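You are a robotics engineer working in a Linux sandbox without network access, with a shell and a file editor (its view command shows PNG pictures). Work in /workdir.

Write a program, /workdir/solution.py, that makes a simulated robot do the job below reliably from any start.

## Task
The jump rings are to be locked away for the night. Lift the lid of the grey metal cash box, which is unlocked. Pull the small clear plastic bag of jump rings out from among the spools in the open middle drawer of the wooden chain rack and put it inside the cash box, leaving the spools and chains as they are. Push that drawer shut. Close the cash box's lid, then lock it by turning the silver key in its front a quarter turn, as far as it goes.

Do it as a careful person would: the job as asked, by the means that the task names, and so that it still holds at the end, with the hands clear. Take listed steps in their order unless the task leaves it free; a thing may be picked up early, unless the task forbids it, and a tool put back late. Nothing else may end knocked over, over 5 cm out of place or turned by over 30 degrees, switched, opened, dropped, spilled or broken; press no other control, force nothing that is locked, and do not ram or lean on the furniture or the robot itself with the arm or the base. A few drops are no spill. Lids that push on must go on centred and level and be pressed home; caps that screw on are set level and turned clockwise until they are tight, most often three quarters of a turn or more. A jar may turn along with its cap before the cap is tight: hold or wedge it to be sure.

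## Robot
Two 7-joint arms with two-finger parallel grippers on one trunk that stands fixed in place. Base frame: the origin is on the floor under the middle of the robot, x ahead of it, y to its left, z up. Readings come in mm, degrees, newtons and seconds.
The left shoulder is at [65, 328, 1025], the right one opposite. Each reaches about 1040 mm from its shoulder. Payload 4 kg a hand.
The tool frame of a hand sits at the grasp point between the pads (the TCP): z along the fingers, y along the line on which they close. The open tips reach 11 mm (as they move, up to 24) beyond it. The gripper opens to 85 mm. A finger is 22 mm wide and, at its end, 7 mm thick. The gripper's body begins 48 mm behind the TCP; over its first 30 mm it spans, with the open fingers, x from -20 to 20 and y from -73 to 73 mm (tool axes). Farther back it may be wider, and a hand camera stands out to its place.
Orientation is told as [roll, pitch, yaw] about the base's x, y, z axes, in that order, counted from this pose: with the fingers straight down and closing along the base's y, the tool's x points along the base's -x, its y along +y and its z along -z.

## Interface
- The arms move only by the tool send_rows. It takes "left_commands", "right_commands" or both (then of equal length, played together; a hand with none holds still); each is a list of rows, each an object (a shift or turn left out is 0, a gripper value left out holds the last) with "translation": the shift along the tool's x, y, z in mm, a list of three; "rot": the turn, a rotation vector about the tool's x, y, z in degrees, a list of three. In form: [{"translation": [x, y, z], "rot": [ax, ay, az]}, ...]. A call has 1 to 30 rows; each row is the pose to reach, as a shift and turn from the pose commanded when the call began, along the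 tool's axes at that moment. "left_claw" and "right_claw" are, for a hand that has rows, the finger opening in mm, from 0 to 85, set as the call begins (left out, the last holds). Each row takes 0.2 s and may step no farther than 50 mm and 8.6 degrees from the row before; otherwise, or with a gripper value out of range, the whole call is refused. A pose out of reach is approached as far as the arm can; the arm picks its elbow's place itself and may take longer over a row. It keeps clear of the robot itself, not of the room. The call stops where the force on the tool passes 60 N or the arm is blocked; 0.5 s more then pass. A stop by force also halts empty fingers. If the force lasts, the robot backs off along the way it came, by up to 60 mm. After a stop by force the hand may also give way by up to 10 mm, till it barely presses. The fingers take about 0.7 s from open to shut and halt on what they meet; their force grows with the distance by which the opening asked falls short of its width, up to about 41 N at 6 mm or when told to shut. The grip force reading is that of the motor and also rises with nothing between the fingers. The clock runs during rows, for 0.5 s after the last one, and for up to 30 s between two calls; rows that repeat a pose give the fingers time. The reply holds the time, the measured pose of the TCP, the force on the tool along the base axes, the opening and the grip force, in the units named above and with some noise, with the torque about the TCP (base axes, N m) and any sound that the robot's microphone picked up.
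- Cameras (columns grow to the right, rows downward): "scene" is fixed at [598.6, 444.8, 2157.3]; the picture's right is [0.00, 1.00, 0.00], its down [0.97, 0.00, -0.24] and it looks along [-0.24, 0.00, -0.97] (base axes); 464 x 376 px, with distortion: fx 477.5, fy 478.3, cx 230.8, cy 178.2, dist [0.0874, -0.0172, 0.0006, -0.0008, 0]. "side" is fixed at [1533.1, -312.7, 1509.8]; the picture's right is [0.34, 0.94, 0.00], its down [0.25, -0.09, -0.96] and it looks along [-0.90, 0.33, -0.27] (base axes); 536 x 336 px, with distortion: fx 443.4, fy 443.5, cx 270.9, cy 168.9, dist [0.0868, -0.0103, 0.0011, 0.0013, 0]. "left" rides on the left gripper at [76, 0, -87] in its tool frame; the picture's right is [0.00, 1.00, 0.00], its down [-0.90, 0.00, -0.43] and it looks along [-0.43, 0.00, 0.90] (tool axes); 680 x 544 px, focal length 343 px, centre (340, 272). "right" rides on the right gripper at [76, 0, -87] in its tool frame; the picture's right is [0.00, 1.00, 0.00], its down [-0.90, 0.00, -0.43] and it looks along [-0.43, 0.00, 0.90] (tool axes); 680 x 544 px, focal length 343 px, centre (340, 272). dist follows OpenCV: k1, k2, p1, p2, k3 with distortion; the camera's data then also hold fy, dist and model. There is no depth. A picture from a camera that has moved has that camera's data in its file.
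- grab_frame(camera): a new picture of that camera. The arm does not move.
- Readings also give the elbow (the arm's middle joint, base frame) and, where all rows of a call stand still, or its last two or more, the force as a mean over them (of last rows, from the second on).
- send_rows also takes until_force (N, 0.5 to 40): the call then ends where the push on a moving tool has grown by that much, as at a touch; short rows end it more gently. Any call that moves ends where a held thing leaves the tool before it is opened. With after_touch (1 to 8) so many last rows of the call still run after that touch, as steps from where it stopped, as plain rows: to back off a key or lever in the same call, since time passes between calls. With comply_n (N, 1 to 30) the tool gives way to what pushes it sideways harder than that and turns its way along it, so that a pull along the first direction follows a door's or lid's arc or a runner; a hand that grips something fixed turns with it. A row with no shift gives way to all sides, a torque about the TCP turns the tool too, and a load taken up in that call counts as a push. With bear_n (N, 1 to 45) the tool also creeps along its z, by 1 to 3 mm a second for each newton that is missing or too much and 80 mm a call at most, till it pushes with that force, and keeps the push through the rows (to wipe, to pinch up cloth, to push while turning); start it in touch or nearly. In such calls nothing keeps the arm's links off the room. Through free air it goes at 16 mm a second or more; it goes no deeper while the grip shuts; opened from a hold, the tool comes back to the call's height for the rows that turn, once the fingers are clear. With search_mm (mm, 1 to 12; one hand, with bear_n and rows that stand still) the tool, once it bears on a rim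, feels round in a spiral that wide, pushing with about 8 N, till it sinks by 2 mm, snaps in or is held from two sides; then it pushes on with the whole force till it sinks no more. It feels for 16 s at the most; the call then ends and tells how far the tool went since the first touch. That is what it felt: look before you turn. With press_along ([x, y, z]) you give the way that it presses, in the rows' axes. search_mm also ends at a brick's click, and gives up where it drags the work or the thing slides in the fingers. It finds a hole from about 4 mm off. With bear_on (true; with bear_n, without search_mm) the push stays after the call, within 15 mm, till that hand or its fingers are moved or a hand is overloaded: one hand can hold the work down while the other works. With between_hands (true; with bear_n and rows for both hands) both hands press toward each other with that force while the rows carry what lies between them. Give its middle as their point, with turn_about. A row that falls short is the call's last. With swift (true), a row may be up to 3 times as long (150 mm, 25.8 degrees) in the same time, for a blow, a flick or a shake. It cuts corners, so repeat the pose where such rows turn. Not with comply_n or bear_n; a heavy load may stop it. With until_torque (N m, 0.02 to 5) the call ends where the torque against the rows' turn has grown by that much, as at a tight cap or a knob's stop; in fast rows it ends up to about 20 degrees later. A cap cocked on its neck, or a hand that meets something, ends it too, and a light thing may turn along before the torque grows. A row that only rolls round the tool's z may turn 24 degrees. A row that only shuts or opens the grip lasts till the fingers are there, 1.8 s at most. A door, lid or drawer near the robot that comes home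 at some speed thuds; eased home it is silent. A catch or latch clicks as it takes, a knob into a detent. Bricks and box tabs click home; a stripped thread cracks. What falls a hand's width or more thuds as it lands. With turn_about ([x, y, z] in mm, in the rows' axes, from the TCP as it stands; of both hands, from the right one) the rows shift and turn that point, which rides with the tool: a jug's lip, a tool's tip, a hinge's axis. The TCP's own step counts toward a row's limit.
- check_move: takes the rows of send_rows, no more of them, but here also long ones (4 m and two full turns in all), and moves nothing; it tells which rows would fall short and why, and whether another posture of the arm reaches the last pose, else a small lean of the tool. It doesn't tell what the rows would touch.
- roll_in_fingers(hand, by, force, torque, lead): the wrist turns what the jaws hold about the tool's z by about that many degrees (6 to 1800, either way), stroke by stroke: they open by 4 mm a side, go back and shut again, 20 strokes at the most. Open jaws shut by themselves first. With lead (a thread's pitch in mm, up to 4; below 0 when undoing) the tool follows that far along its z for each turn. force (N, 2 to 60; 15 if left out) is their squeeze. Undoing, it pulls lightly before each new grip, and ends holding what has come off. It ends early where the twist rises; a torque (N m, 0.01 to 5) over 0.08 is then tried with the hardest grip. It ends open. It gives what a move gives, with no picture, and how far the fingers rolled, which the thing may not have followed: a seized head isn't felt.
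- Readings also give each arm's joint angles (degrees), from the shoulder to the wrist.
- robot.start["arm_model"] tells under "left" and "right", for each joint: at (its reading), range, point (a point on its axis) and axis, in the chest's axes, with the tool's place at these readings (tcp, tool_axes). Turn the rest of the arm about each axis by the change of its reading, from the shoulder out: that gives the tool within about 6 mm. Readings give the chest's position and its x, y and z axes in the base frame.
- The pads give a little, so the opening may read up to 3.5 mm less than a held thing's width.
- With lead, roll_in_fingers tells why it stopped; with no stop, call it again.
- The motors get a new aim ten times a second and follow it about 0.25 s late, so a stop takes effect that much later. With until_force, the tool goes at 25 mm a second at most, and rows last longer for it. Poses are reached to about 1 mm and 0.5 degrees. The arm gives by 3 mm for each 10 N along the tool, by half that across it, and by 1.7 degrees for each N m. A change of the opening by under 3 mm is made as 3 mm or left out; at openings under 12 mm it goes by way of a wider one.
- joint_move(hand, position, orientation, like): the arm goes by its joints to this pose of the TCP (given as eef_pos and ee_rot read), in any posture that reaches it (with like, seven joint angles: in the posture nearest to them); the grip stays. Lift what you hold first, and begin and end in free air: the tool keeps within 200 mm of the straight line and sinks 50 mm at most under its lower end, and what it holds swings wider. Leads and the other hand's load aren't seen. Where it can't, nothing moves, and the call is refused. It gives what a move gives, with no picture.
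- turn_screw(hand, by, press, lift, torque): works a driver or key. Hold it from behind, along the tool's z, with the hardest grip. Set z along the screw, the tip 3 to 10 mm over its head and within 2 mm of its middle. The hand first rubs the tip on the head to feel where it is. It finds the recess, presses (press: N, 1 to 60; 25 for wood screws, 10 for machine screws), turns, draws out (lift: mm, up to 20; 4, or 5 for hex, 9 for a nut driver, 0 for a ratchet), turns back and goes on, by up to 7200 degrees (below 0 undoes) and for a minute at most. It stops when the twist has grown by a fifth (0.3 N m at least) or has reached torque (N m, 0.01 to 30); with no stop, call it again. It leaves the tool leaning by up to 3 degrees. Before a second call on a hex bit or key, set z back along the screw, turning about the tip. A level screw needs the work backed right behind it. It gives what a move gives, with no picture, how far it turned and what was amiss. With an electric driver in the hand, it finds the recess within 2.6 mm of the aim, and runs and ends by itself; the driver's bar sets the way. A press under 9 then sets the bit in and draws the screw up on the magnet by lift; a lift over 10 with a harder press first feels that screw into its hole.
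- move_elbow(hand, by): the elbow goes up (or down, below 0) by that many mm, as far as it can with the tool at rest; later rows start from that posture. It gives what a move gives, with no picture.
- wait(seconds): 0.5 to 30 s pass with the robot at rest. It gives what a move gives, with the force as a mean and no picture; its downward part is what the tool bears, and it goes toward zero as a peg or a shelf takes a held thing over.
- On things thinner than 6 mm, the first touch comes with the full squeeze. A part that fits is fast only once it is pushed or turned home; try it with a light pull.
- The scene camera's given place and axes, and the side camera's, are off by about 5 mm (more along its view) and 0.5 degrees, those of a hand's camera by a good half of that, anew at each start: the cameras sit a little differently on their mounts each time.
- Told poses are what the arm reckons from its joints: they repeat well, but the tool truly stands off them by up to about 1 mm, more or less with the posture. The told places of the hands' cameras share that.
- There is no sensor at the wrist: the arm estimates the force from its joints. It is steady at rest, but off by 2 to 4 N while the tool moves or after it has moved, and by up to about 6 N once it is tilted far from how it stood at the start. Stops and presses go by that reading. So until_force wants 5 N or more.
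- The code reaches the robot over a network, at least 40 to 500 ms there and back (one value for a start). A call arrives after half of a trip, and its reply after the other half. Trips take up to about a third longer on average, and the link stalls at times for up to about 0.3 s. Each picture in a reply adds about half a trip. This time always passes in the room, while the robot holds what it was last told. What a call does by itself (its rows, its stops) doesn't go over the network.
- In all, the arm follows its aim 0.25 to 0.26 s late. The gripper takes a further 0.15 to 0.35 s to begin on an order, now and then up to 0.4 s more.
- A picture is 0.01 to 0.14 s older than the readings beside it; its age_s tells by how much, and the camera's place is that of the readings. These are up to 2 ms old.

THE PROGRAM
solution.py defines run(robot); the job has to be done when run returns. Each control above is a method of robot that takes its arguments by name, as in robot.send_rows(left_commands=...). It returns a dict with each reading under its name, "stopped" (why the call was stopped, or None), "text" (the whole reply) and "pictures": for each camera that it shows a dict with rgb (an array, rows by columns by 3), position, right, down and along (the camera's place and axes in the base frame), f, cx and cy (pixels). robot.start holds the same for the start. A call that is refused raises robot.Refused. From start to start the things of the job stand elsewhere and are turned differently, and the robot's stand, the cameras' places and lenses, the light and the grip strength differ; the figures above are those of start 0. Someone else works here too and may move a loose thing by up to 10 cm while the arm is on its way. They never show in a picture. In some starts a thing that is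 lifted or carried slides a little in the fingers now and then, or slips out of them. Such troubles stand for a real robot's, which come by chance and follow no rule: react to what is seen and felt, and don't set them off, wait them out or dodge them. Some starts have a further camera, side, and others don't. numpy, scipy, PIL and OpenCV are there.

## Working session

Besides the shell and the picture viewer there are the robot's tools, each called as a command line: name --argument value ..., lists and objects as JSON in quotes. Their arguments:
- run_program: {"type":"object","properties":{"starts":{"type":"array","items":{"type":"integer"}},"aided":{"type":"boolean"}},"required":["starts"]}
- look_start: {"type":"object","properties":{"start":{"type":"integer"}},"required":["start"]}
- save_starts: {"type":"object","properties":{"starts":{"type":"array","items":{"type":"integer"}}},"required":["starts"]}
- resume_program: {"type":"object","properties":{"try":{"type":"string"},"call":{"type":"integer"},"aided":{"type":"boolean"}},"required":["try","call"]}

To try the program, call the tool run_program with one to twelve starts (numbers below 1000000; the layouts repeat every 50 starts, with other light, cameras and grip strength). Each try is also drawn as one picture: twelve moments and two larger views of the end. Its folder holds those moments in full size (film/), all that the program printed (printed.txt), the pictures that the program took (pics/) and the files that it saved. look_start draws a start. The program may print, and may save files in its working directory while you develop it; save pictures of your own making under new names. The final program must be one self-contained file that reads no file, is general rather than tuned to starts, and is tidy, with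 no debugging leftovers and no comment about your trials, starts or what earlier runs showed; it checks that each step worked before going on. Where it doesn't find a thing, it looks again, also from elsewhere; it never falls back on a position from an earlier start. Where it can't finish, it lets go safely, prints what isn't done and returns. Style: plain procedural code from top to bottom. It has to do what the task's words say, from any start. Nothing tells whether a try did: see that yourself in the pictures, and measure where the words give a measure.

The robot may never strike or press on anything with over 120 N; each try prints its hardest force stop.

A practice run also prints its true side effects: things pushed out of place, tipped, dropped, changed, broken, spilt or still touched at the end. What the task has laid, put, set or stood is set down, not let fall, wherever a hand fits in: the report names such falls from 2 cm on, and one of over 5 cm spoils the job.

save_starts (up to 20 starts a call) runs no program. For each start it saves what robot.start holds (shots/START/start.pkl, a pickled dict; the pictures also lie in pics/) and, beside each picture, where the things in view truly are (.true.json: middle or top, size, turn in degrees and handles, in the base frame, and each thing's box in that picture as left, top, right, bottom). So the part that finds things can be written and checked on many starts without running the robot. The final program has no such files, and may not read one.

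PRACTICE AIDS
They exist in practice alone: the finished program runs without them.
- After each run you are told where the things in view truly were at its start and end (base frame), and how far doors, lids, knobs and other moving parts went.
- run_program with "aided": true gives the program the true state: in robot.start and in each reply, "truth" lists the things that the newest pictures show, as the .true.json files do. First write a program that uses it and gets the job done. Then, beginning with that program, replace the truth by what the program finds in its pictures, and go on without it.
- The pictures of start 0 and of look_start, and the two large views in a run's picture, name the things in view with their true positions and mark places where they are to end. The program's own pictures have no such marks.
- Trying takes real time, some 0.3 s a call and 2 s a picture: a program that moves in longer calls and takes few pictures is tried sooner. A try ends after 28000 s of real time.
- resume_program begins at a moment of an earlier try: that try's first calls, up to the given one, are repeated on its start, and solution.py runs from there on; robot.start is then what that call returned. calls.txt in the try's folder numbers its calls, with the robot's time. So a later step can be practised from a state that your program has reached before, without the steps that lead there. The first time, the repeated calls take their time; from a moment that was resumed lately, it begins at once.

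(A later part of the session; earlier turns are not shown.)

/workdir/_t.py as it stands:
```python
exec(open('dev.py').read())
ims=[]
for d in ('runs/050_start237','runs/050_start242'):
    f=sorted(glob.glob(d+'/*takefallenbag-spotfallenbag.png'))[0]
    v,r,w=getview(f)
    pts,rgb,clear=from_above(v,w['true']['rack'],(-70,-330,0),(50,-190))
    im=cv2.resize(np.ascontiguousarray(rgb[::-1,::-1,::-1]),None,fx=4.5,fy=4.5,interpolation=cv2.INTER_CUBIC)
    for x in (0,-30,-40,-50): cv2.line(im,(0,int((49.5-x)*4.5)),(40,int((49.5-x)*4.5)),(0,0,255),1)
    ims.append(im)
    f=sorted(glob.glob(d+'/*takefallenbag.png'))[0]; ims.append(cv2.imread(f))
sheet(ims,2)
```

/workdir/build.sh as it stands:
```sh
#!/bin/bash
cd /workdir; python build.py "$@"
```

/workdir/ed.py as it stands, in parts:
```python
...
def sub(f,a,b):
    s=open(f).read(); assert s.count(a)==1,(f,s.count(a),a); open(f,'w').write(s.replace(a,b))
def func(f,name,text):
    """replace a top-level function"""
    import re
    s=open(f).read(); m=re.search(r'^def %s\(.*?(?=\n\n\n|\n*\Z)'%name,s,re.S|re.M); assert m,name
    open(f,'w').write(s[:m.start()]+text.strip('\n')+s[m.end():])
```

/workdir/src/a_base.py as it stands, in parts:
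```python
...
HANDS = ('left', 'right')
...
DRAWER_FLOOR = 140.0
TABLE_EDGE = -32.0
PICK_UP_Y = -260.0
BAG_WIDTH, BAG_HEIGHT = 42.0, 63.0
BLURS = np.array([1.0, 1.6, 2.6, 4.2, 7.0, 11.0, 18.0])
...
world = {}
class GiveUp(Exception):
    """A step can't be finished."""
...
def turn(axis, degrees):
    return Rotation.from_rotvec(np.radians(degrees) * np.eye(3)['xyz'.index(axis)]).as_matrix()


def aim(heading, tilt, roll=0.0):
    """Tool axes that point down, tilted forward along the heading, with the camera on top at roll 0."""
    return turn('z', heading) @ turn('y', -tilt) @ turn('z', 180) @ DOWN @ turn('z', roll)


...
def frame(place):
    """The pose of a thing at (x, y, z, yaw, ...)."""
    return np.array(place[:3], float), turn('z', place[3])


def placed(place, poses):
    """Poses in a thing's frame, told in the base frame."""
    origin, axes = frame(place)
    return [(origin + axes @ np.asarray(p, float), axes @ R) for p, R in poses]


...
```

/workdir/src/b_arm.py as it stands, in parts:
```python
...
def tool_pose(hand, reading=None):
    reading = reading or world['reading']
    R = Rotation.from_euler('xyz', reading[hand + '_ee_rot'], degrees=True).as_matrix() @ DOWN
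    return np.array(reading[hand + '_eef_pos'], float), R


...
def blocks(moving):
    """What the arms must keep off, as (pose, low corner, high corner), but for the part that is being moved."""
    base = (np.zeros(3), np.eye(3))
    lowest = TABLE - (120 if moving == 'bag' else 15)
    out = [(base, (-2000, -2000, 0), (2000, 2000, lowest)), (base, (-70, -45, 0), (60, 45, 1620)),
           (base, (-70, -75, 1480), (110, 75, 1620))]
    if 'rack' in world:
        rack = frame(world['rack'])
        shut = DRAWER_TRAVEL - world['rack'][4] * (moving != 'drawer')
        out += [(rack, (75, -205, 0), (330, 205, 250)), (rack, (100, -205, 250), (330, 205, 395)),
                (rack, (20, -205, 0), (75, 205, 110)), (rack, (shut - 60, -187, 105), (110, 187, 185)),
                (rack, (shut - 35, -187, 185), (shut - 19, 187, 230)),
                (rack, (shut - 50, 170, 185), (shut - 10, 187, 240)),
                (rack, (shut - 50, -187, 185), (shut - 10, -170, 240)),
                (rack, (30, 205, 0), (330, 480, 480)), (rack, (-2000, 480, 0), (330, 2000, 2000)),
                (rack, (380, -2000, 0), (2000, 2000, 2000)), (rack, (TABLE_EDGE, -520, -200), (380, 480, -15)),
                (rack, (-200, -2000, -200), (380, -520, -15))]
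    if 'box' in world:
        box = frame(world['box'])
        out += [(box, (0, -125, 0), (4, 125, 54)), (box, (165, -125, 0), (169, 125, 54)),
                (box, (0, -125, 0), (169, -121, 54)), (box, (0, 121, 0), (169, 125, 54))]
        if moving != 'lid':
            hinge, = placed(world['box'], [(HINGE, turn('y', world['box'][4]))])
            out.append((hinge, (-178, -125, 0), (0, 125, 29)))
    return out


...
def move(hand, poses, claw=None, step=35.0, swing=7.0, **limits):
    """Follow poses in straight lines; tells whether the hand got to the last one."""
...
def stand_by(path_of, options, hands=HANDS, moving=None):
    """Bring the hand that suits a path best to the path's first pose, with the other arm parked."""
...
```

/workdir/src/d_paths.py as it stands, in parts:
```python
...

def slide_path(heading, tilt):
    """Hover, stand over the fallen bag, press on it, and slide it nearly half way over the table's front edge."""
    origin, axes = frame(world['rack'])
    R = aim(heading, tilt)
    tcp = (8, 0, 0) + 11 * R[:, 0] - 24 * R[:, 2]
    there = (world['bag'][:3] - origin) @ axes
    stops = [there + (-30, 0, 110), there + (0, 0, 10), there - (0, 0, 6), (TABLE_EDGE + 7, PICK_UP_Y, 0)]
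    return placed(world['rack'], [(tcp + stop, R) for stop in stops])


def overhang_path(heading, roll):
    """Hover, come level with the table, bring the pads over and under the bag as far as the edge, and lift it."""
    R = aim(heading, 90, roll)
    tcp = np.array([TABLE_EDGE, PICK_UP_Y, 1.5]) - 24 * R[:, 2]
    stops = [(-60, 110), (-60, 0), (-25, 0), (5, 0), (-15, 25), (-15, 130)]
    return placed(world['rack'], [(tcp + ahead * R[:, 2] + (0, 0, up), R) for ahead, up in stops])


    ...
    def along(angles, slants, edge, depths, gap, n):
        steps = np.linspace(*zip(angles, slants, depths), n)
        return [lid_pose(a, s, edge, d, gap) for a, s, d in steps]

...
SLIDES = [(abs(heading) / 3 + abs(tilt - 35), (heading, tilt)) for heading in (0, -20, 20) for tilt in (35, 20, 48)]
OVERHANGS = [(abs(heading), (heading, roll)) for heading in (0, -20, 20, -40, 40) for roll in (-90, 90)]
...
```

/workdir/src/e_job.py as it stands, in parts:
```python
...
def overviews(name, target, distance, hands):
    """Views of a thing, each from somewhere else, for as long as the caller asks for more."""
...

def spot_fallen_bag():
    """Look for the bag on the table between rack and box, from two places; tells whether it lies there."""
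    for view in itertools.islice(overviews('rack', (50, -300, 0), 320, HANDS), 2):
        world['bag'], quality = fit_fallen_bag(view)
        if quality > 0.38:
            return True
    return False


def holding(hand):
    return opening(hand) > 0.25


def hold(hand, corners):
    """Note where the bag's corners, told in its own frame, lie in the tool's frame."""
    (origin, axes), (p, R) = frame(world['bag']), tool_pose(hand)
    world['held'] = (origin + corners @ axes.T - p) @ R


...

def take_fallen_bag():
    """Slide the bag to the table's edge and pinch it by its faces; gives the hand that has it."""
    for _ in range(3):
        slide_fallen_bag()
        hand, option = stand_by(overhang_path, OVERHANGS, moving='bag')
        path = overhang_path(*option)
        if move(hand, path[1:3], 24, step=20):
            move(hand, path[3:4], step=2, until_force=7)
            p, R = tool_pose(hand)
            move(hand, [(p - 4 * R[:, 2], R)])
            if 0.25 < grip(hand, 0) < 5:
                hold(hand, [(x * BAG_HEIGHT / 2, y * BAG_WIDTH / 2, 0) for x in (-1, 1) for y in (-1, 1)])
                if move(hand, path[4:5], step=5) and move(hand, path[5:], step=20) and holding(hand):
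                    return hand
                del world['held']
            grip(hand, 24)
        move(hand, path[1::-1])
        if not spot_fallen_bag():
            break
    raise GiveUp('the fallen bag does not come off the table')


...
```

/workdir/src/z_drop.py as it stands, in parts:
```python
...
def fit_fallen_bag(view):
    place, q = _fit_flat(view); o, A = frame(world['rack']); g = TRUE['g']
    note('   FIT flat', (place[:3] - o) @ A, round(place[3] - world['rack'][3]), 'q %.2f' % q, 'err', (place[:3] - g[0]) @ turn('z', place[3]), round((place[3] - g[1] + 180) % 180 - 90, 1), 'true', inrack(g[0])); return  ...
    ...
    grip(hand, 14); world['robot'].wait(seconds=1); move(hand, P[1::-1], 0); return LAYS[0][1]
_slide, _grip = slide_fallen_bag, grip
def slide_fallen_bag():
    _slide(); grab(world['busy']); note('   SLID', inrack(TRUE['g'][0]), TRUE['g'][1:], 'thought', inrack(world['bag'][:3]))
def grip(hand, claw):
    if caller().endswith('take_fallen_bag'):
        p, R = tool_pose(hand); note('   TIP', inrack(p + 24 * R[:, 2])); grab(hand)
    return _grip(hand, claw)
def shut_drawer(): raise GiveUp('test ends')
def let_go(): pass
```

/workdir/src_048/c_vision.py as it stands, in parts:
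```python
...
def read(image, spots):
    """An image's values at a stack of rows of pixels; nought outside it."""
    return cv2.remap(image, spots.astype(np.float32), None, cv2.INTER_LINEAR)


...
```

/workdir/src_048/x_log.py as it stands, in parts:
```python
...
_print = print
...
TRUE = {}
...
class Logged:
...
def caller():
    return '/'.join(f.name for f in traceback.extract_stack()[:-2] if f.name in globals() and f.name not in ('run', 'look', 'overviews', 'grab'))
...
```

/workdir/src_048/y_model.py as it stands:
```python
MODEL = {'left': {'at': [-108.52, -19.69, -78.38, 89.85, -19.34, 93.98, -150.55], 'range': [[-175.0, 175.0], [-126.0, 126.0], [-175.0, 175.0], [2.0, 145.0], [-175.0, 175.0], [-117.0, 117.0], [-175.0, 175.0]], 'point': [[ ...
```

View /workdir/v/a.png

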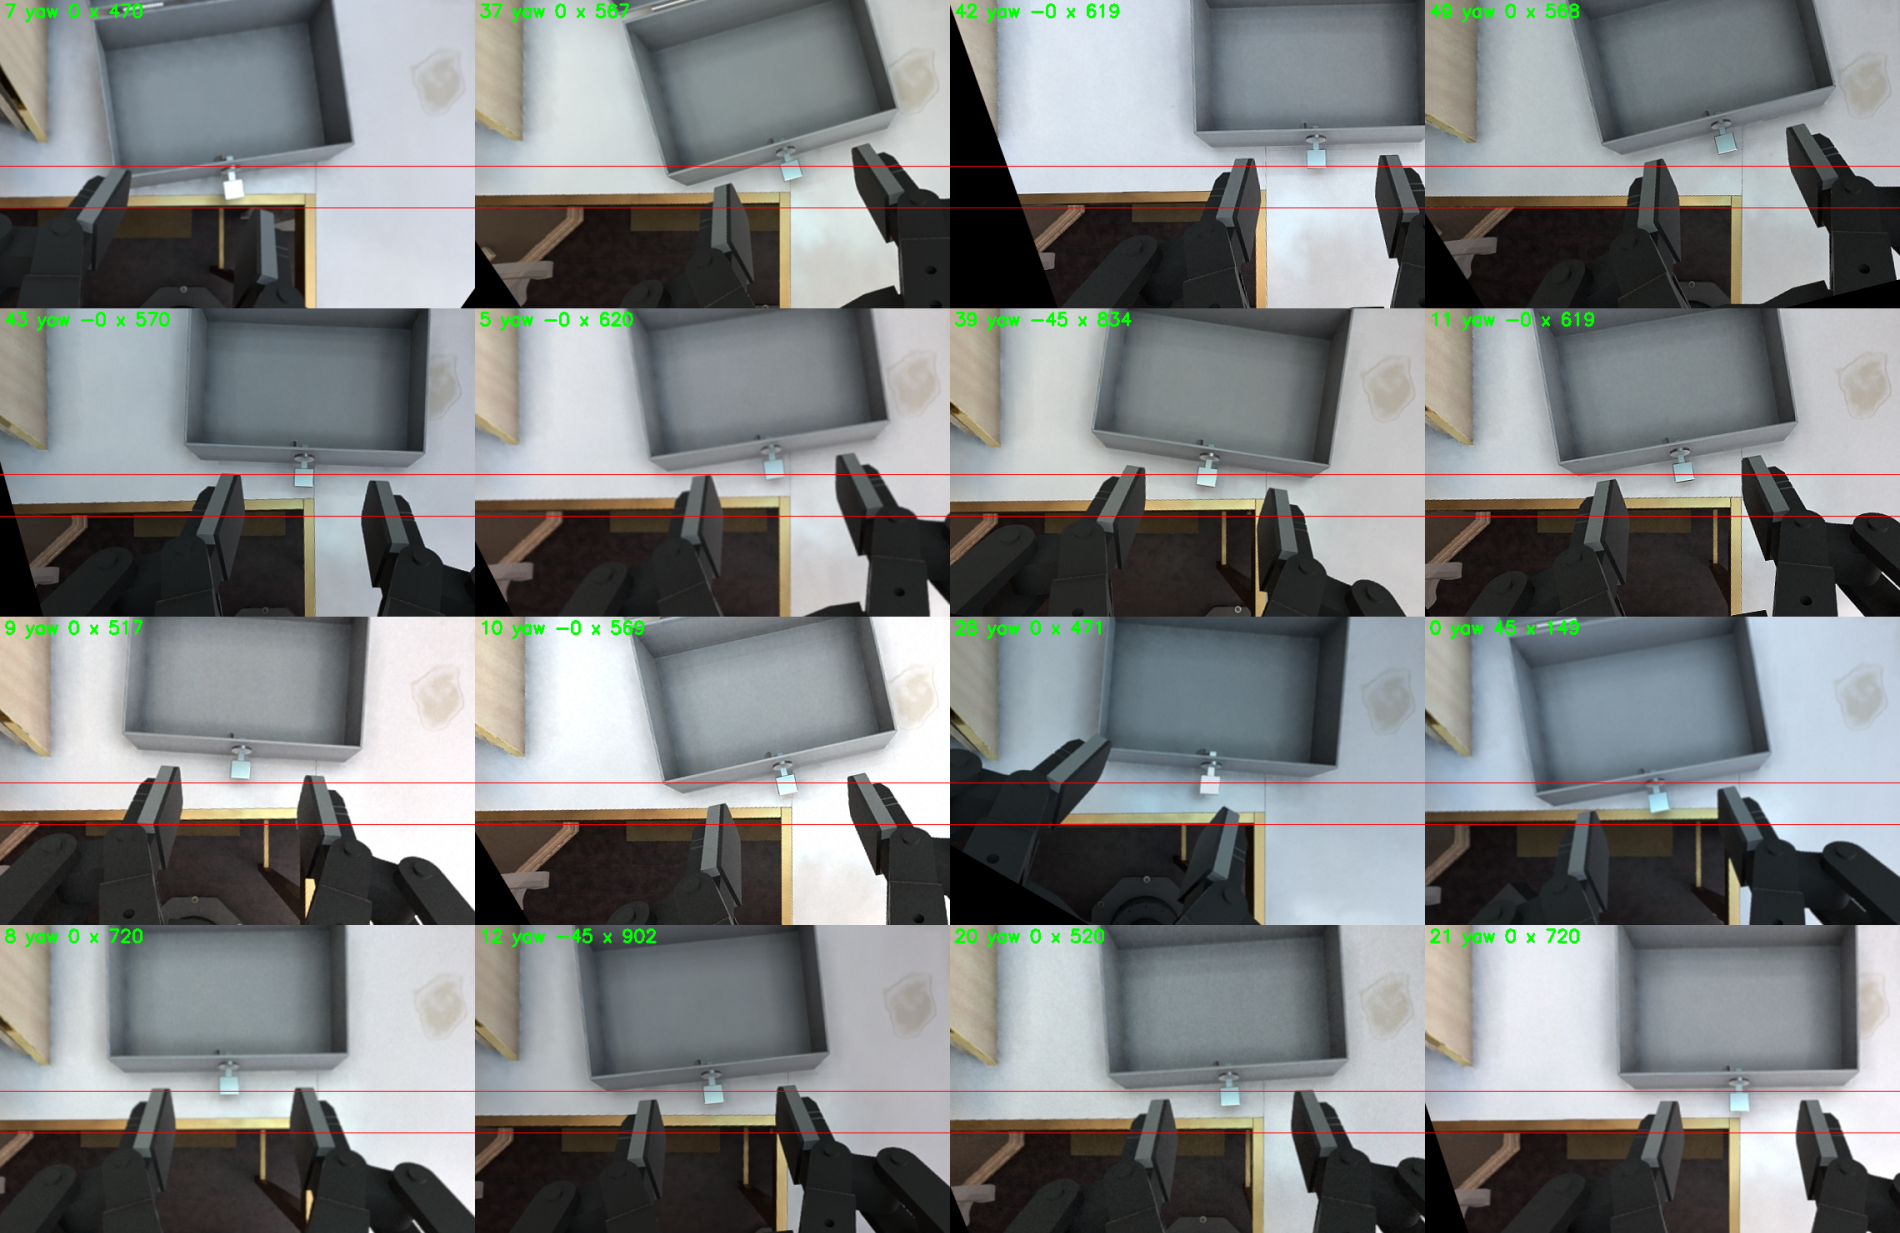

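```bash
cd /workdir && sed -i "s/\*takefallenbag.png/*takefallenbag-grip.png/; s/sheet(ims,2)/sheet([cv2.resize(i,None,fx=.75,fy=.75,interpolation=cv2.INTER_AREA) for i in ims],2,'v\/b.png')/" _t.py && python _t.py
```

```text
(no output)
```

View /workdir/v/b.png

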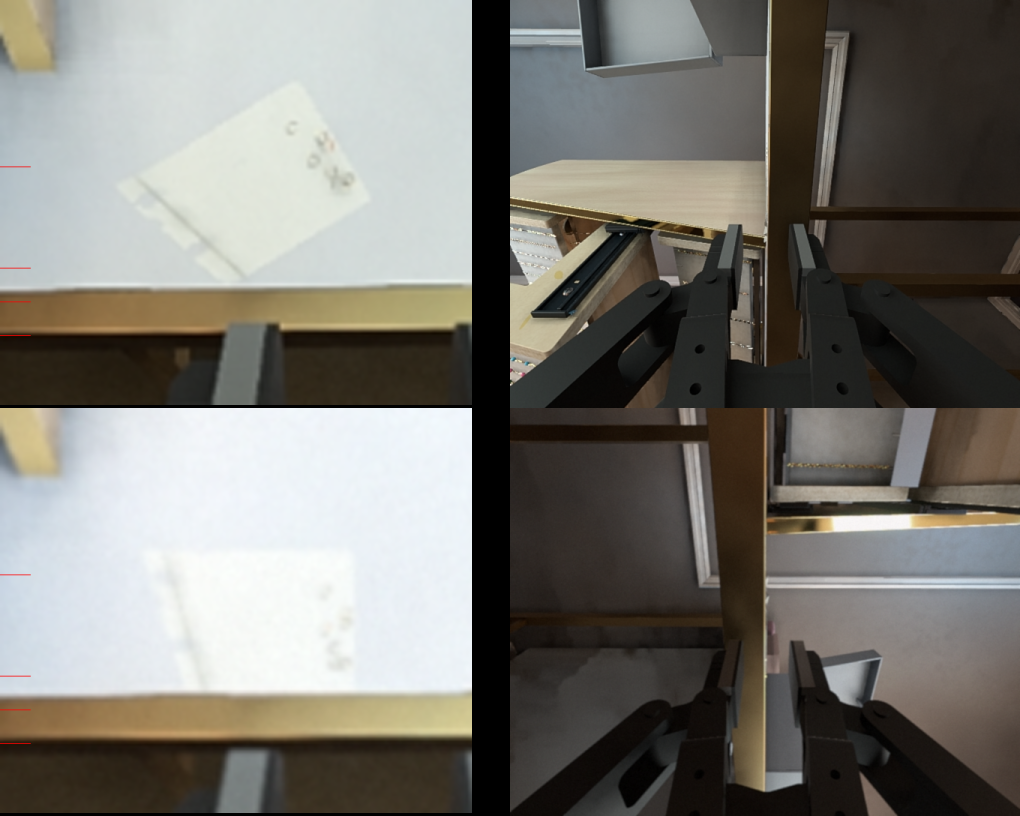

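```bash
cd /workdir && cat > src/z_test.py <<'E'

def run(robot):
    robot = Logged(robot)
    world.update(robot=robot, reading=robot.start, model=MODEL, mount={'left': np.zeros(3)})
    hand = 'left'; o = np.array([621., 259, 940]); R = aim(0, 35)
    def at(x, y, z): return (o + (x, y, z) + 11 * R[:, 0] - 24 * R[:, 2], R)
    def tip(): p, Q = tool_pose(hand); return p - 11 * Q[:, 0] + 24 * Q[:, 2] - o
    def show(tag):
        p, Q = tool_pose(hand); move(hand, [(p + (0, 0, 12), Q), (p + (-20, 0, 70), Q)], step=12)
        robot.grab_frame(camera=hand); g = TRUE['g']; _print(tag, g[0] - o, g[1:])
    for x in (-20, -42):
        move(hand, [at(x, -330, 30), at(x, -330, 6)], 14); move(hand, [at(x, -330, -6)], step=1.5, until_force=6)
        move(hand, [tool_pose(hand)] * 10, bear_n=7, press_along=(-R[2]).tolist()); _print(x, tip(), world['reading']['left_contact_force'])
        move(hand, [at(x, -330, 30)])
    move(hand, [at(16, -265, 30), at(16, -265, 6)], 14); move(hand, [at(16, -265, -6)], step=1.5, until_force=6)
    move(hand, [tool_pose(hand)] * 5, bear_n=5, press_along=(-R[2]).tolist())
    for k in range(7):
        p, Q = tool_pose(hand); move(hand, [(p - (5, 0, 0), R)], step=2, bear_n=5, press_along=(-R[2]).tolist()); _print(tip(), world['reading']['left_contact_force'])
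    show('edge push')
E
./build.sh src/x_log.py src/y_model.py src/z_test.py | grep -v unused
```

```text
(no output)
```

resume_program --try "050_start242" --call 57 --aided true

```text
start 242: the program ran to its end; ended at 196 s after 20 calls; force stops 0; side effects: none; picture: runs/051_start242/film.png
truly, at the start (base frame, mm): cash box lid middle [722.0, -330.0, 1016.0], turned to -0.0 degrees (shut 0.0, open 105.0); small bag of jump rings middle [660.0, 300.0, 1111.0], turned 31.0 degrees; middle chain drawer middle [621.0, 259.0, 1106.0], slid to 125.0 (shut 0.0, open 125.0); cash box key middle [632.0, -327.0, 969.0], turned to 90.0 degrees (shut 0.0, open 90.0); gold ring chain middle [580.0, 354.0, 1125.0]; gold figaro chain middle [580.0, 273.0, 1125.0]; left looped gold chain middle [582.0, 318.0, 1062.0]; green bead chain middle [579.0, 155.0, 1123.0]; gold cable chain spool middle [646.0, 341.0, 1102.0], turned -90.0 degrees; gold rolo chain spool middle [645.0, 307.0, 1102.0], turned -90.0 degrees; gold ring chain spool middle [650.0, 373.0, 1102.0], turned -90.0 degrees; green enamel chain spool middle [646.0, 271.0, 1102.0], turned -90.0 degrees; gold bar chain spool middle [644.0, 410.0, 1102.0], turned -90.0 degrees; red enamel chain spool middle [646.0, 202.0, 1109.0], turned -90.0 degrees; gold wheat chain spool middle [678.0, 325.0, 1102.0], turned -90.0 degrees; short empty spool middle [677.0, 357.0, 1093.0], turned -90.0 degrees
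truly, at the end (base frame, mm): cash box lid middle [855.0, -327.0, 1075.0], turned to 105.0 degrees (shut 0.0, open 105.0); small bag of jump rings middle [579.0, -4.0, 941.0], turned -1.0 degrees; cash box top [731.0, -329.0, 943.0], turned -89.0 degrees; middle chain drawer middle [621.0, 259.0, 1106.0], slid to 125.0 (shut 0.0, open 125.0); cash box key middle [633.0, -327.0, 969.0], turned to 90.0 degrees (shut 0.0, open 90.0); antique gold rope chain middle [683.0, 96.0, 997.0]; garnet bead chain spool middle [645.0, 129.0, 1102.0], turned -90.0 degrees; rose gold cable chain middle [684.0, 141.0, 999.0]; pink bead chain spool middle [680.0, 147.0, 1102.0], turned -90.0 degrees; tagged empty spool middle [678.0, 182.0, 1102.0], turned -90.0 degrees; red enamel chain spool middle [646.0, 202.0, 1109.0], turned -90.0 degrees; rose gold cable chain spool middle [749.0, 163.0, 976.0], turned -90.0 degrees; looped rose gold chain middle [749.0, 116.0, 1172.0]; empty spool middle [678.0, 216.0, 1102.0], turned -90.0 degrees; gold paperclip chain spool middle [679.0, 254.0, 1102.0], turned -90.0 degrees; large gold paperclip chain middle [740.0, 99.0, 1248.0]
truly, parts that move: cash box lid turns from 0 (shut) to 105 (open) degrees: -0 at the start, -0 to 105 on the way, 105 at the end; middle chain drawer slides from 0 (shut) to 125 (open) mm: 125 at the start, 125 to 125 on the way, 125 at the end; cash box key turns from 0 (shut) to 90 (open) degrees: 90 at the start, 90 to 90 on the way, 90 at the end; weld energy dial turns from 0 (shut) to 90 (open) degrees: 0 at the start, 0 to 0 on the way, 0 at the end; top chain drawer slides from 0 (shut) to 125 (open) mm: 0 at the start, 0 to 0 on the way, 0 at the end; bottom chain drawer slides from 0 (shut) to 125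 (open) mm: 0 at the start, 0 to 0 on the way, 0 at the end
-20 [ -19.8 -329.9    0.4] [-1.7, 0.9, 7.2]
-42 [ -41.6 -329.7    0.5] [-1.2, -0.1, 6.7]
[  13.  -265.1    0.7] [3.1, 0.8, 4.7]
[   7.9 -265.3    0.4] [2.5, -1.2, 4.2]
[   7.3 -265.1    0.6] [11.7, -4.0, 4.2]
[  -2.  -265.5    0.3] [3.4, 0.7, 7.2]
[  -7.4 -265.     0.5] [2.8, 0.3, 5.1]
[ -12.2 -265.3    0.5] [2.2, -0.2, 6.4]
[ -18.2 -265.2    0.5] [1.5, 0.1, 3.2]
edge push [ -42. -263.    1.] (-1.0, 90, [940.0, 941.0])
```

```bash
cd /workdir && cat > src/z_test.py <<'E'

def run(robot):
    robot = Logged(robot)
    world.update(robot=robot, reading=robot.start, model=MODEL, mount={'left': np.zeros(3)})
    hand = 'left'; o = np.array([621., 259, 940]); R = aim(0, 35)
    def at(x, y, z): return (o + (x, y, z) + 11 * R[:, 0] - 24 * R[:, 2], R)
    def tip(): p, Q = tool_pose(hand); return p - 11 * Q[:, 0] + 24 * Q[:, 2] - o
    def bag():
        TRUE.pop('g', 0)
        for cam in ('left', 'scene', 'right'):
            robot.grab_frame(camera=cam)
            if 'g' in TRUE: return TRUE['g'][0] - o, TRUE['g'][1]
    def drag(x, y, d, N, n=1):
        move(hand, [at(x, y, 14), at(x, y, 6)], 14); move(hand, [at(x, y, -6)], step=1.5, until_force=6)
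        move(hand, [tool_pose(hand)] * 5, bear_n=N, press_along=(-R[2]).tolist())
        for k in range(n):
            p, Q = tool_pose(hand); move(hand, [(p + (d, 0, 0), R)], step=2, bear_n=N, press_along=(-R[2]).tolist()); _print(N, tip(), world['reading']['left_contact_force'], bag())
        p, Q = tool_pose(hand); move(hand, [(p + (0, 0, 14), Q)], step=5); b = bag(); _print('up', b); return b[0]
    b = np.array([-14, -265.])
    for N in (8, 20):
        b = drag(b[0] + 17, b[1], -5, N, 3)
        if b[0] < -18: b = drag(b[0] + 8, b[1], -8 - b[0], 6)
    b = drag(b[0] + 30, b[1], -5, 5, 5)
E
./build.sh src/x_log.py src/y_model.py src/z_test.py | grep -v unused
```

```text
(no output)
```

resume_program --try "050_start242" --call 57 --aided true

```text
start 242: the program ran to its end; ended at 200 s after 37 calls; force stops 0; side effects: none; picture: runs/052_start242/film.png
truly, at the start (base frame, mm): cash box lid middle [722.0, -330.0, 1016.0], turned to -0.0 degrees (shut 0.0, open 105.0); small bag of jump rings middle [660.0, 300.0, 1111.0], turned 31.0 degrees; middle chain drawer middle [621.0, 259.0, 1106.0], slid to 125.0 (shut 0.0, open 125.0); cash box key middle [632.0, -327.0, 969.0], turned to 90.0 degrees (shut 0.0, open 90.0); gold ring chain middle [580.0, 354.0, 1125.0]; gold figaro chain middle [580.0, 273.0, 1125.0]; left looped gold chain middle [582.0, 318.0, 1062.0]; green bead chain middle [579.0, 155.0, 1123.0]; gold cable chain spool middle [646.0, 341.0, 1102.0], turned -90.0 degrees; gold rolo chain spool middle [645.0, 307.0, 1102.0], turned -90.0 degrees; gold ring chain spool middle [650.0, 373.0, 1102.0], turned -90.0 degrees; green enamel chain spool middle [646.0, 271.0, 1102.0], turned -90.0 degrees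; gold bar chain spool middle [644.0, 410.0, 1102.0], turned -90.0 degrees; red enamel chain spool middle [646.0, 202.0, 1109.0], turned -90.0 degrees; gold wheat chain spool middle [678.0, 325.0, 1102.0], turned -90.0 degrees; short empty spool middle [677.0, 357.0, 1093.0], turned -90.0 degrees
truly, at the end (base frame, mm): cash box lid middle [855.0, -327.0, 1075.0], turned to 105.0 degrees (shut 0.0, open 105.0); small bag of jump rings middle [585.0, -7.0, 941.0], turned -10.0 degrees; cash box top [731.0, -329.0, 943.0], turned -89.0 degrees; middle chain drawer middle [621.0, 259.0, 1106.0], slid to 125.0 (shut 0.0, open 125.0); cash box key middle [633.0, -327.0, 969.0], turned to 90.0 degrees (shut 0.0, open 90.0); antique gold rope chain middle [683.0, 96.0, 997.0]; garnet bead chain middle [579.0, 96.0, 1124.0]; garnet bead chain spool middle [645.0, 129.0, 1102.0], turned -90.0 degrees; pink bead chain spool middle [680.0, 147.0, 1102.0], turned -90.0 degrees; rose gold cable chain spool middle [749.0, 163.0, 976.0], turned -90.0 degrees; blue enamel chain middle [579.0, 175.0, 1124.0]; tagged empty spool middle [678.0, 182.0, 1102.0], turned -90.0 degrees; red enamel chain spool middle [646.0, 202.0, 1109.0], turned -90.0 degrees; red enamel chain middle [580.0, 195.0, 1125.0]; empty spool middle [678.0, 216.0, 1102.0], turned -90.0 degrees; rainbow enamel chain middle [580.0, 215.0, 1127.0]
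truly, parts that move: cash box lid turns from 0 (shut) to 105 (open) degrees: -0 at the start, -0 to 105 on the way, 105 at the end; middle chain drawer slides from 0 (shut) to 125 (open) mm: 125 at the start, 125 to 125 on the way, 125 at the end; cash box key turns from 0 (shut) to 90 (open) degrees: 90 at the start, 90 to 90 on the way, 90 at the end
8 [   2.2 -265.     1.2] [3.4, 0.0, 6.2] (array([ -14., -266.,    0.]), 1.0)
8 [  -2.7 -265.2    1.1] [3.8, -0.7, 7.7] (array([ -14., -266.,    0.]), 1.0)
8 [  -7.5 -264.8    1. ] [5.1, -1.8, 8.9] (array([ -14., -266.,    0.]), 1.0)
up (array([ -14., -266.,    0.]), 1.0)
20 [   3.  -266.9    0.7] [3.8, -0.9, 19.4] (array([ -14., -268.,    0.]), 1.0)
20 [   2.1 -267.     0.9] [11.6, -1.5, 19.1] (array([ -14., -268.,    0.]), 1.0)
20 [  -3.8 -266.4    1. ] [11.6, -0.6, 18.9] (array([ -14., -268.,    0.]), 1.0)
up (array([ -14., -268.,    0.]), 1.0)
5 [  10.2 -268.5    0.3] [0.9, -1.4, 5.2] (array([ -12., -269.,    0.]), 1.0)
5 [   7.3 -268.2    0.4] [5.5, -2.2, 3.6] (array([ -14., -269.,    0.]), 1.0)
5 [   7.  -268.     0.5] [14.0, -3.4, 3.2] (array([ -14., -269.,    0.]), 1.0)
5 [  -4.6 -269.     0.6] [3.1, 0.5, 7.4] (array([ -36., -266.,    1.]), -10.0)
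5 [  -9.5 -268.5    0.5] [1.5, 0.7, 3.3] (array([ -36., -266.,    1.]), -10.0)
up (array([ -36., -266.,    1.]), -10.0)
```

```bash
cd /workdir && cat > src/z_test.py <<'E'

def run(robot):
    robot = Logged(robot)
    world.update(robot=robot, reading=robot.start, model=MODEL, mount={'left': np.zeros(3)})
    hand = 'left'; o = np.array([621., 259, 940])
    def at(x, y, z, h=0): R = aim(h, 35); return (o + (x, y, z) + 11 * R[:, 0] - 24 * R[:, 2], R)
    def bag():
        TRUE.pop('g', 0)
        for cam in ('left', 'scene', 'right'):
            robot.grab_frame(camera=cam)
            if 'g' in TRUE: return TRUE['g'][0] - o, TRUE['g'][1]
    def drag(b, N, step, h=0, go=True):
        x, y = b[0] + 8, b[1]
        move(hand, [at(x, y, 14, h), at(x, y, 6, h)], 14); move(hand, [at(x, y, -6, h)], step=1.5, until_force=6)
        p, R = tool_pose(hand); z = p[2] - at(0, 0, 0)[0][2]; kw = dict(bear_n=N, press_along=(-R[2]).tolist())
        move(hand, [(p, R)] * 3 + [at(max(x, 5), -272, z, h), at(55, -275, z)], step=8, swing=3, **kw)
        p, R = tool_pose(hand)
        move(hand, [(p - (87, 0, 0), R)], step=step, **kw)
        p, Q = tool_pose(hand); move(hand, [(p + (0, 0, 14), Q)], step=5); b = bag(); _print(N, step, b); return b[0]
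    b = np.array([-14, -265.])
    for N, step, h in ((5, 45, 0), (5, 45, 0), (8, 45, 0), (5, 30, 0), (5, 45, -25), (5, 45, 0), (8, 45, 0), (5, 30, 0), (5, 15, 0), (5, 45, -25), (5, 45, -30), (5, 45, 0)):
        b = drag(b, N, step, h)
E
./build.sh src/x_log.py src/y_model.py src/z_test.py | grep -v unused
```

```text
(no output)
```

resume_program --try "050_start242" --call 57 --aided true

```text
start 242: the program ran to its end; ended at 276 s after 72 calls; force stops 0; side effects: none; picture: runs/053_start242/film.png
truly, at the start (base frame, mm): cash box lid middle [722.0, -330.0, 1016.0], turned to -0.0 degrees (shut 0.0, open 105.0); small bag of jump rings middle [660.0, 300.0, 1111.0], turned 31.0 degrees; middle chain drawer middle [621.0, 259.0, 1106.0], slid to 125.0 (shut 0.0, open 125.0); cash box key middle [632.0, -327.0, 969.0], turned to 90.0 degrees (shut 0.0, open 90.0); gold ring chain middle [580.0, 354.0, 1125.0]; gold figaro chain middle [580.0, 273.0, 1125.0]; left looped gold chain middle [582.0, 318.0, 1062.0]; green bead chain middle [579.0, 155.0, 1123.0]; gold cable chain spool middle [646.0, 341.0, 1102.0], turned -90.0 degrees; gold rolo chain spool middle [645.0, 307.0, 1102.0], turned -90.0 degrees; gold ring chain spool middle [650.0, 373.0, 1102.0], turned -90.0 degrees; green enamel chain spool middle [646.0, 271.0, 1102.0], turned -90.0 degrees; gold bar chain spool middle [644.0, 410.0, 1102.0], turned -90.0 degrees; red enamel chain spool middle [646.0, 202.0, 1109.0], turned -90.0 degrees; gold wheat chain spool middle [678.0, 325.0, 1102.0], turned -90.0 degrees; short empty spool middle [677.0, 357.0, 1093.0], turned -90.0 degrees
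truly, at the end (base frame, mm): cash box lid middle [855.0, -327.0, 1075.0], turned to 105.0 degrees (shut 0.0, open 105.0); small bag of jump rings middle [591.0, -17.0, 941.0], turned 115.0 degrees; cash box top [731.0, -329.0, 943.0], turned -89.0 degrees; middle chain drawer middle [621.0, 259.0, 1106.0], slid to 125.0 (shut 0.0, open 125.0); cash box key middle [633.0, -327.0, 969.0], turned to 90.0 degrees (shut 0.0, open 90.0); antique gold rope chain middle [683.0, 96.0, 997.0]; garnet bead chain middle [579.0, 96.0, 1124.0]; turquoise bead chain middle [580.0, 117.0, 1125.0]; garnet bead chain spool middle [645.0, 129.0, 1102.0], turned -90.0 degrees; pink bead chain middle [579.0, 136.0, 1124.0]; green bead chain middle [579.0, 155.0, 1123.0]; pink bead chain spool middle [680.0, 147.0, 1102.0], turned -90.0 degrees; blue enamel chain middle [579.0, 175.0, 1124.0]; rose gold cable chain spool middle [749.0, 163.0, 976.0], turned -90.0 degrees; tagged empty spool middle [678.0, 182.0, 1102.0], turned -90.0 degrees; red enamel chain middle [580.0, 195.0, 1125.0]
truly, parts that move: cash box lid turns from 0 (shut) to 105 (open) degrees: -0 at the start, -0 to 105 on the way, 105 at the end; middle chain drawer slides from 0 (shut) to 125 (open) mm: 125 at the start, 125 to 125 on the way, 125 at the end; cash box key turns from 0 (shut) to 90 (open) degrees: 90 at the start, 90 to 90 on the way, 90 at the end
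5 45 (array([ -35., -273.,    1.]), 2.0)
5 45 (array([ -35., -275.,    1.]), 4.0)
8 45 (array([ -14., -279.,    0.]), 1.0)
5 30 (array([ -35., -276.,    1.]), 2.0)
5 45 (array([  -8., -281.,    0.]), 29.0)
5 45 (array([ -33., -277.,    1.]), 33.0)
8 45 (array([ -37., -275.,    1.]), 37.0)
5 30 (array([  -7., -273.,    0.]), 46.0)
5 15 (array([  -8., -270.,    0.]), 60.0)
5 45 (array([ -34., -280.,    1.]), 85.0)
5 45 (array([ -32., -280.,    1.]), 112.0)
5 45 (array([ -30., -276.,    1.]), 115.0)
```

```bash
cd /workdir && cat > _e.py <<'E'
exec(open('ed.py').read())
sub(A,"TABLE_EDGE = -32.0\nPICK_UP_Y = -260.0\n","TABLE_EDGE = np.array([-47.0, -253.0, 0.0])\n")
sub(B,"(rack, (TABLE_EDGE, -520, -200)","(rack, (-47, -520, -200)")
func(D,'slide_path','''
def slide_path(heading, tilt):
    """Hover, press on the fallen bag, turn it end on for a run-up, and slide it nearly half over the table's edge."""
    origin, axes = frame(world['rack'])
    there = (world['bag'][:3] - origin) @ axes
    yaw = (world['bag'][3] - world['rack'][3] + 90) % 180 - 90
    spin = np.clip(yaw, -35, 35) - yaw
    first, last = aim(heading - spin / 2, tilt), aim(heading + spin / 2, tilt)
    stops = [(there + offset, first) for offset in ((-30, 0, 110), (0, 0, 10), (0, 0, -6))]
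    stops += [(TABLE_EDGE + (x, 0, 0), last) for x in (94, 6)]
    pressed = turn('z', -spin) @ (8, 0, 0), np.array([8, 0, 0])
    return placed(world['rack'], [(p + pressed[R is last] + R @ (11, 0, -24), R) for p, R in stops])
''')
sub(D,"tcp = np.array([TABLE_EDGE, PICK_UP_Y, 1.5]) - 24 * R[:, 2]","tcp = TABLE_EDGE + (0, 0, 1.5) - 24 * R[:, 2]")
sub(D,"stops = [(-60, 110), (-60, 0), (-25, 0), (5, 0), (-15, 25), (-15, 130)]","stops = [(-50, 110), (-50, 0), (-12, 0), (6, 0), (5, 25), (25, 120)]")
func(E,'slide_fallen_bag','''
def slide_fallen_bag():
    """Press on the bag with the finger tips and slide it, briskly enough to cross the trim, to the table's edge."""
    hand, option = stand_by(slide_path, SLIDES)
    path = slide_path(*option)
    if move(hand, path[1:2], 14, until_force=10):
        move(hand, path[2:3], step=1.5, until_force=6)
        p, R = tool_pose(hand)
        run_up, edge = [(np.r_[q[:2], p[2]], Q) for q, Q in path[3:]]
        move(hand, [(p, R)] * 3 + [run_up], step=10, swing=3, bear_n=5, press_along=(-R[2]).tolist())
        move(hand, [edge], step=46, bear_n=5, press_along=(-edge[1][2]).tolist())
        q, Q = tool_pose(hand)
        spin = Rotation.from_matrix(Q @ R.T)
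        world['bag'] = np.r_[q + spin.apply(world['bag'][:3] - p), world['bag'][3] + spin.as_rotvec(degrees=True)[2]]
    p, R = tool_pose(hand)
    move(hand, [(p + (0, 0, 12), R), (p + (0, 0, 70) - 50 * R[:, 2], R)], step=12)
''')
func(E,'take_fallen_bag','''
def take_fallen_bag():
    """Slide the bag till it stands out over the table's edge and pinch it by its faces; gives the hand that has it."""
    origin, axes = frame(world['rack'])
    for _ in range(8):
        if (world['bag'][:3] - origin) @ axes[:, 0] > TABLE_EDGE[0] + 20:
            slide_fallen_bag()
        else:
            hand, option = stand_by(overhang_path, OVERHANGS, moving='bag')
            if pinch_overhang(hand, overhang_path(*option)):
                return hand
        spot_fallen_bag()
    raise GiveUp('the fallen bag does not come off the table')
''')
sub(E,"def take_fallen_bag():",'''def pinch_overhang(hand, path):
    """Feel for the table's edge, pinch what stands out over it and lift that; tells whether the bag came along."""
    if move(hand, path[1:3], 24, step=20):
        move(hand, path[3:4], step=2, until_force=7)
        p, R = tool_pose(hand)
        move(hand, [(p - 1.5 * R[:, 2], R)])
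        if 0.25 < grip(hand, 0) < 5:
            hold(hand, [(x * BAG_HEIGHT / 2, y * BAG_WIDTH / 2, 0) for x in (-1, 1) for y in (-1, 1)])
            if move(hand, [(p + (0, 0, 12), R)], step=4) and move(hand, path[4:], step=20) and holding(hand):
                return True
            del world['held']
        grip(hand, 24)
    move(hand, path[1::-1])
    return False


def take_fallen_bag():''')
func(E,'spot_fallen_bag','''
def spot_fallen_bag():
    """Look for the bag on the table between rack and box, from two places; tells whether it lies there."""
    for view in itertools.islice(overviews('rack', (50, -300, 0), 320, HANDS), 2):
        place, quality = fit_fallen_bag(view)
        if quality > 0.38:
            world['bag'] = place
            return True
    return False
''')
sub('src/z_drop.py',"caller().endswith('take_fallen_bag')","'pinch_overhang' in caller()")
E
python _e.py; ./build.sh src/x_log.py src/z_drop.py | grep -v unused
```

```text
(no output)
```

run_program --starts '[237,242,207,212]' --aided true

```text
start 237: the program ran to its end; ended at 470 s after 168 calls; force stops 0; side effects: zip bag on the floor; zip bag was dropped, not set down; small bag of jump rings was let fall 93 cm into its place; picture: runs/054_start237/film.png
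truly, at the start (base frame, mm): cash box lid middle [658.0, -146.0, 1016.0], turned to -0.0 degrees (shut 0.0, open 105.0); small bag of jump rings middle [610.0, 400.0, 1111.0], turned 31.0 degrees; middle chain drawer middle [571.0, 359.0, 1106.0], slid to 125.0 (shut 0.0, open 125.0); cash box key middle [570.0, -165.0, 969.0], turned to 90.0 degrees (shut 0.0, open 90.0); gold rolo chain middle [529.0, 393.0, 1124.0]; blue enamel chain middle [529.0, 275.0, 1124.0]; green bead chain middle [529.0, 255.0, 1123.0]; gold wheat chain middle [530.0, 415.0, 1127.0]; right looped gold chain middle [532.0, 294.0, 1064.0]; left looped gold chain middle [532.0, 418.0, 1062.0]; fine gold chain middle [529.0, 494.0, 1124.0]; green enamel chain spool middle [596.0, 371.0, 1102.0], turned -90.0 degrees; red enamel chain spool middle [596.0, 302.0, 1109.0], turned -90.0 degrees; gold rolo chain spool middle [595.0, 407.0, 1102.0], turned -90.0 degrees; garnet bead chain spool middle [595.0, 229.0, 1102.0], turned -90.0 degrees; gold cable chain spool middle [596.0, 441.0, 1102.0], turned -90.0 degrees
truly, at the end (base frame, mm): cash box lid middle [785.0, -109.0, 1075.0], turned to 105.0 degrees (shut 0.0, open 105.0); small bag of jump rings middle [390.0, -82.0, 0.0], turned -104.0 degrees; cash box top [665.0, -142.0, 943.0], turned -74.0 degrees; middle chain drawer middle [571.0, 359.0, 1106.0], slid to 125.0 (shut 0.0, open 125.0); cash box key middle [570.0, -165.0, 969.0], turned to 90.0 degrees (shut 0.0, open 90.0)
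truly, parts that move: cash box lid turns from 0 (shut) to 105 (open) degrees: -0 at the start, -0 to 105 on the way, 105 at the end; middle chain drawer slides from 0 (shut) to 125 (open) mm: 125 at the start, 125 to 125 on the way, 125 at the end; cash box key turns from 0 (shut) to 90 (open) degrees: 90 at the start, 90 to 90 on the way, 90 at the end; welder power key slides from 0 (shut) to 2 (open) mm: -0 at the start, -0 to -0 on the way, -0 at the end; top chain drawer slides from 0 (shut) to 125 (open) mm: 0 at the start, 0 to 0 on the way, 0 at the end; bottom chain drawer slides from 0 (shut) to 125 (open) mm: 0 at the start, 0 to 0 on the way, 0 at the end
Not done: put the bag in it, shut the drawer, close the lid, lock the box (the fallen bag does not come off the table).

start 242: the program ran to its end; ended at 400 s after 172 calls; force stops 0; side effects: none; picture: runs/054_start242/film.png
truly, at the start (base frame, mm): cash box lid middle [722.0, -330.0, 1016.0], turned to -0.0 degrees (shut 0.0, open 105.0); small bag of jump rings middle [660.0, 300.0, 1111.0], turned 31.0 degrees; middle chain drawer middle [621.0, 259.0, 1106.0], slid to 125.0 (shut 0.0, open 125.0); cash box key middle [632.0, -327.0, 969.0], turned to 90.0 degrees (shut 0.0, open 90.0); gold ring chain middle [580.0, 354.0, 1125.0]; gold figaro chain middle [580.0, 273.0, 1125.0]; left looped gold chain middle [582.0, 318.0, 1062.0]; green bead chain middle [579.0, 155.0, 1123.0]; gold cable chain spool middle [646.0, 341.0, 1102.0], turned -90.0 degrees; gold rolo chain spool middle [645.0, 307.0, 1102.0], turned -90.0 degrees; gold ring chain spool middle [650.0, 373.0, 1102.0], turned -90.0 degrees; green enamel chain spool middle [646.0, 271.0, 1102.0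], turned -90.0 degrees; gold bar chain spool middle [644.0, 410.0, 1102.0], turned -90.0 degrees; red enamel chain spool middle [646.0, 202.0, 1109.0], turned -90.0 degrees; gold wheat chain spool middle [678.0, 325.0, 1102.0], turned -90.0 degrees; short empty spool middle [677.0, 357.0, 1093.0], turned -90.0 degrees
truly, at the end (base frame, mm): cash box lid middle [855.0, -328.0, 1075.0], turned to 105.0 degrees (shut 0.0, open 105.0); small bag of jump rings middle [613.0, 65.0, 940.0], turned 27.0 degrees; cash box top [730.0, -329.0, 943.0], turned -89.0 degrees; middle chain drawer middle [621.0, 259.0, 1106.0], slid to 125.0 (shut 0.0, open 125.0); cash box key middle [633.0, -327.0, 969.0], turned to 90.0 degrees (shut 0.0, open 90.0)
truly, parts that move: cash box lid turns from 0 (shut) to 105 (open) degrees: -0 at the start, -0 to 105 on the way, 105 at the end; middle chain drawer slides from 0 (shut) to 125 (open) mm: 125 at the start, 125 to 125 on the way, 125 at the end; cash box key turns from 0 (shut) to 90 (open) degrees: 90 at the start, 90 to 90 on the way, 90 at the end; welder power key slides from 0 (shut) to 2 (open) mm: -0 at the start, -0 to -0 on the way, -0 at the end; weld energy dial turns from 0 (shut) to 90 (open) degrees: 0 at the start, 0 to 0 on the way, 0 at the end; bottom chain drawer slides from 0 (shut) to 125 (open) mm: 0 at the start, 0 to 0 on the way, 0 at the end
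Not done: put the bag in it, shut the drawer, close the lid, lock the box (the fallen bag does not come off the table).

start 207: the program ran to its end; ended at 268 s after 121 calls; force stops 0; side effects: none; picture: runs/054_start207/film.png
truly, at the start (base frame, mm): cash box lid middle [541.0, -1.0, 1016.0], turned to -0.0 degrees (shut 0.0, open 105.0); small bag of jump rings middle [510.0, 450.0, 1111.0], turned 31.0 degrees; middle chain drawer middle [471.0, 409.0, 1106.0], slid to 125.0 (shut 0.0, open 125.0); cash box key middle [451.0, -9.0, 969.0], turned to 90.0 degrees (shut 0.0, open 90.0); blue enamel chain middle [429.0, 325.0, 1124.0]; red enamel chain middle [430.0, 345.0, 1125.0]; green bead chain middle [429.0, 305.0, 1123.0]; rainbow enamel chain middle [430.0, 365.0, 1127.0]; pink bead chain middle [429.0, 286.0, 1124.0]; gold paperclip chain middle [430.0, 385.0, 1127.0]; turquoise bead chain middle [430.0, 267.0, 1125.0]; green enamel chain middle [430.0, 404.0, 1126.0]; right looped gold chain middle [432.0, 344.0, 1064.0]; gold rolo chain middle [429.0, 443.0, 1124.0]; red enamel chain spool middle [496.0, 352.0, 1109.0], turned -90.0 degrees; garnet bead chain spool middle [495.0, 279.0, 1102.0], turned -90.0 degrees
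truly, at the end (base frame, mm): cash box lid middle [672.0, 17.0, 1075.0], turned to 105.0 degrees (shut 0.0, open 105.0); small bag of jump rings middle [500.0, 159.0, 940.0], turned 2.0 degrees; cash box top [548.0, 1.0, 943.0], turned -82.0 degrees; middle chain drawer middle [473.0, 409.0, 1106.0], slid to 122.5 (shut 0.0, open 125.0); cash box key middle [451.0, -9.0, 969.0], turned to 90.0 degrees (shut 0.0, open 90.0); green bead chain middle [432.0, 305.0, 1123.0]; gold wheat chain middle [432.0, 465.0, 1127.0]; rose gold oval chain middle [590.0, 308.0, 1249.0]; pearl chain middle [589.0, 327.0, 1247.0]; chunky paperclip chain middle [590.0, 347.0, 1248.0]; long oval chain middle [589.0, 369.0, 1245.0]; rose gold heart chain middle [590.0, 268.0, 1251.0]; gold disc chain middle [590.0, 388.0, 1248.0]; large gold paperclip chain middle [590.0, 249.0, 1248.0]; gold heart chain middle [589.0, 406.0, 1244.0]; gold twist chain middle [589.0, 427.0, 1246.0]
truly, parts that move: cash box lid turns from 0 (shut) to 105 (open) degrees: -0 at the start, -0 to 105 on the way, 105 at the end; middle chain drawer slides from 0 (shut) to 125 (open) mm: 125 at the start, 122 to 125 on the way, 122.5 at the end; cash box key turns from 0 (shut) to 90 (open) degrees: 90 at the start, 90 to 90 on the way, 90 at the end; top chain drawer slides from 0 (shut) to 125 (open) mm: 0 at the start, 0 to 0 on the way, 0 at the end
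Not done: put the bag in it, shut the drawer, close the lid, lock the box (the fallen bag does not come off the table).

start 212: the program ran to its end; ended at 144 s after 44 calls; force stops 0; side effects: zip bag is still touched; picture: runs/054_start212/film.png
truly, at the start (base frame, mm): cash box lid middle [664.0, -269.0, 1016.0], turned to -0.0 degrees (shut 0.0, open 105.0); small bag of jump rings middle [962.0, 98.0, 1111.0], turned -14.0 degrees; middle chain drawer middle [905.0, 98.0, 1106.0], slid to 125.0 (shut 0.0, open 125.0); cash box key middle [597.0, -209.0, 969.0], turned to 90.0 degrees (shut 0.0, open 90.0); welding stylus middle [490.0, -554.0, 948.0], turned -135.0 degrees; spare gold rope chain spool middle [580.0, -552.0, 962.0], turned -135.0 degrees; cash box middle [665.0, -268.0, 966.0], turned -128.0 degrees; copper earth plate middle [388.0, -657.0, 946.0], turned -135.0 degrees; gold bangle middle [276.0, -728.0, 943.0], turned -135.0 degrees
truly, at the end (base frame, mm): cash box lid middle [768.0, -351.0, 1075.0], turned to 105.0 degrees (shut 0.0, open 105.0); small bag of jump rings middle [227.0, 328.0, 1417.0], turned 0.0 degrees; cash box top [671.0, -273.0, 943.0], turned -128.0 degrees; middle chain drawer middle [907.0, 96.0, 1106.0], slid to 122.3 (shut 0.0, open 125.0); cash box key middle [597.0, -209.0, 969.0], turned to 90.0 degrees (shut 0.0, open 90.0)
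truly, parts that move: cash box lid turns from 0 (shut) to 105 (open) degrees: -0 at the start, -0 to 105 on the way, 105 at the end; middle chain drawer slides from 0 (shut) to 125 (open) mm: 125 at the start, 122.3 to 125 on the way, 122.3 at the end; cash box key turns from 0 (shut) to 90 (open) degrees: 90 at the start, 90 to 90 on the way, 90 at the end
Not done: put the bag in it, shut the drawer, close the lid, lock the box (it is out of reach).
```

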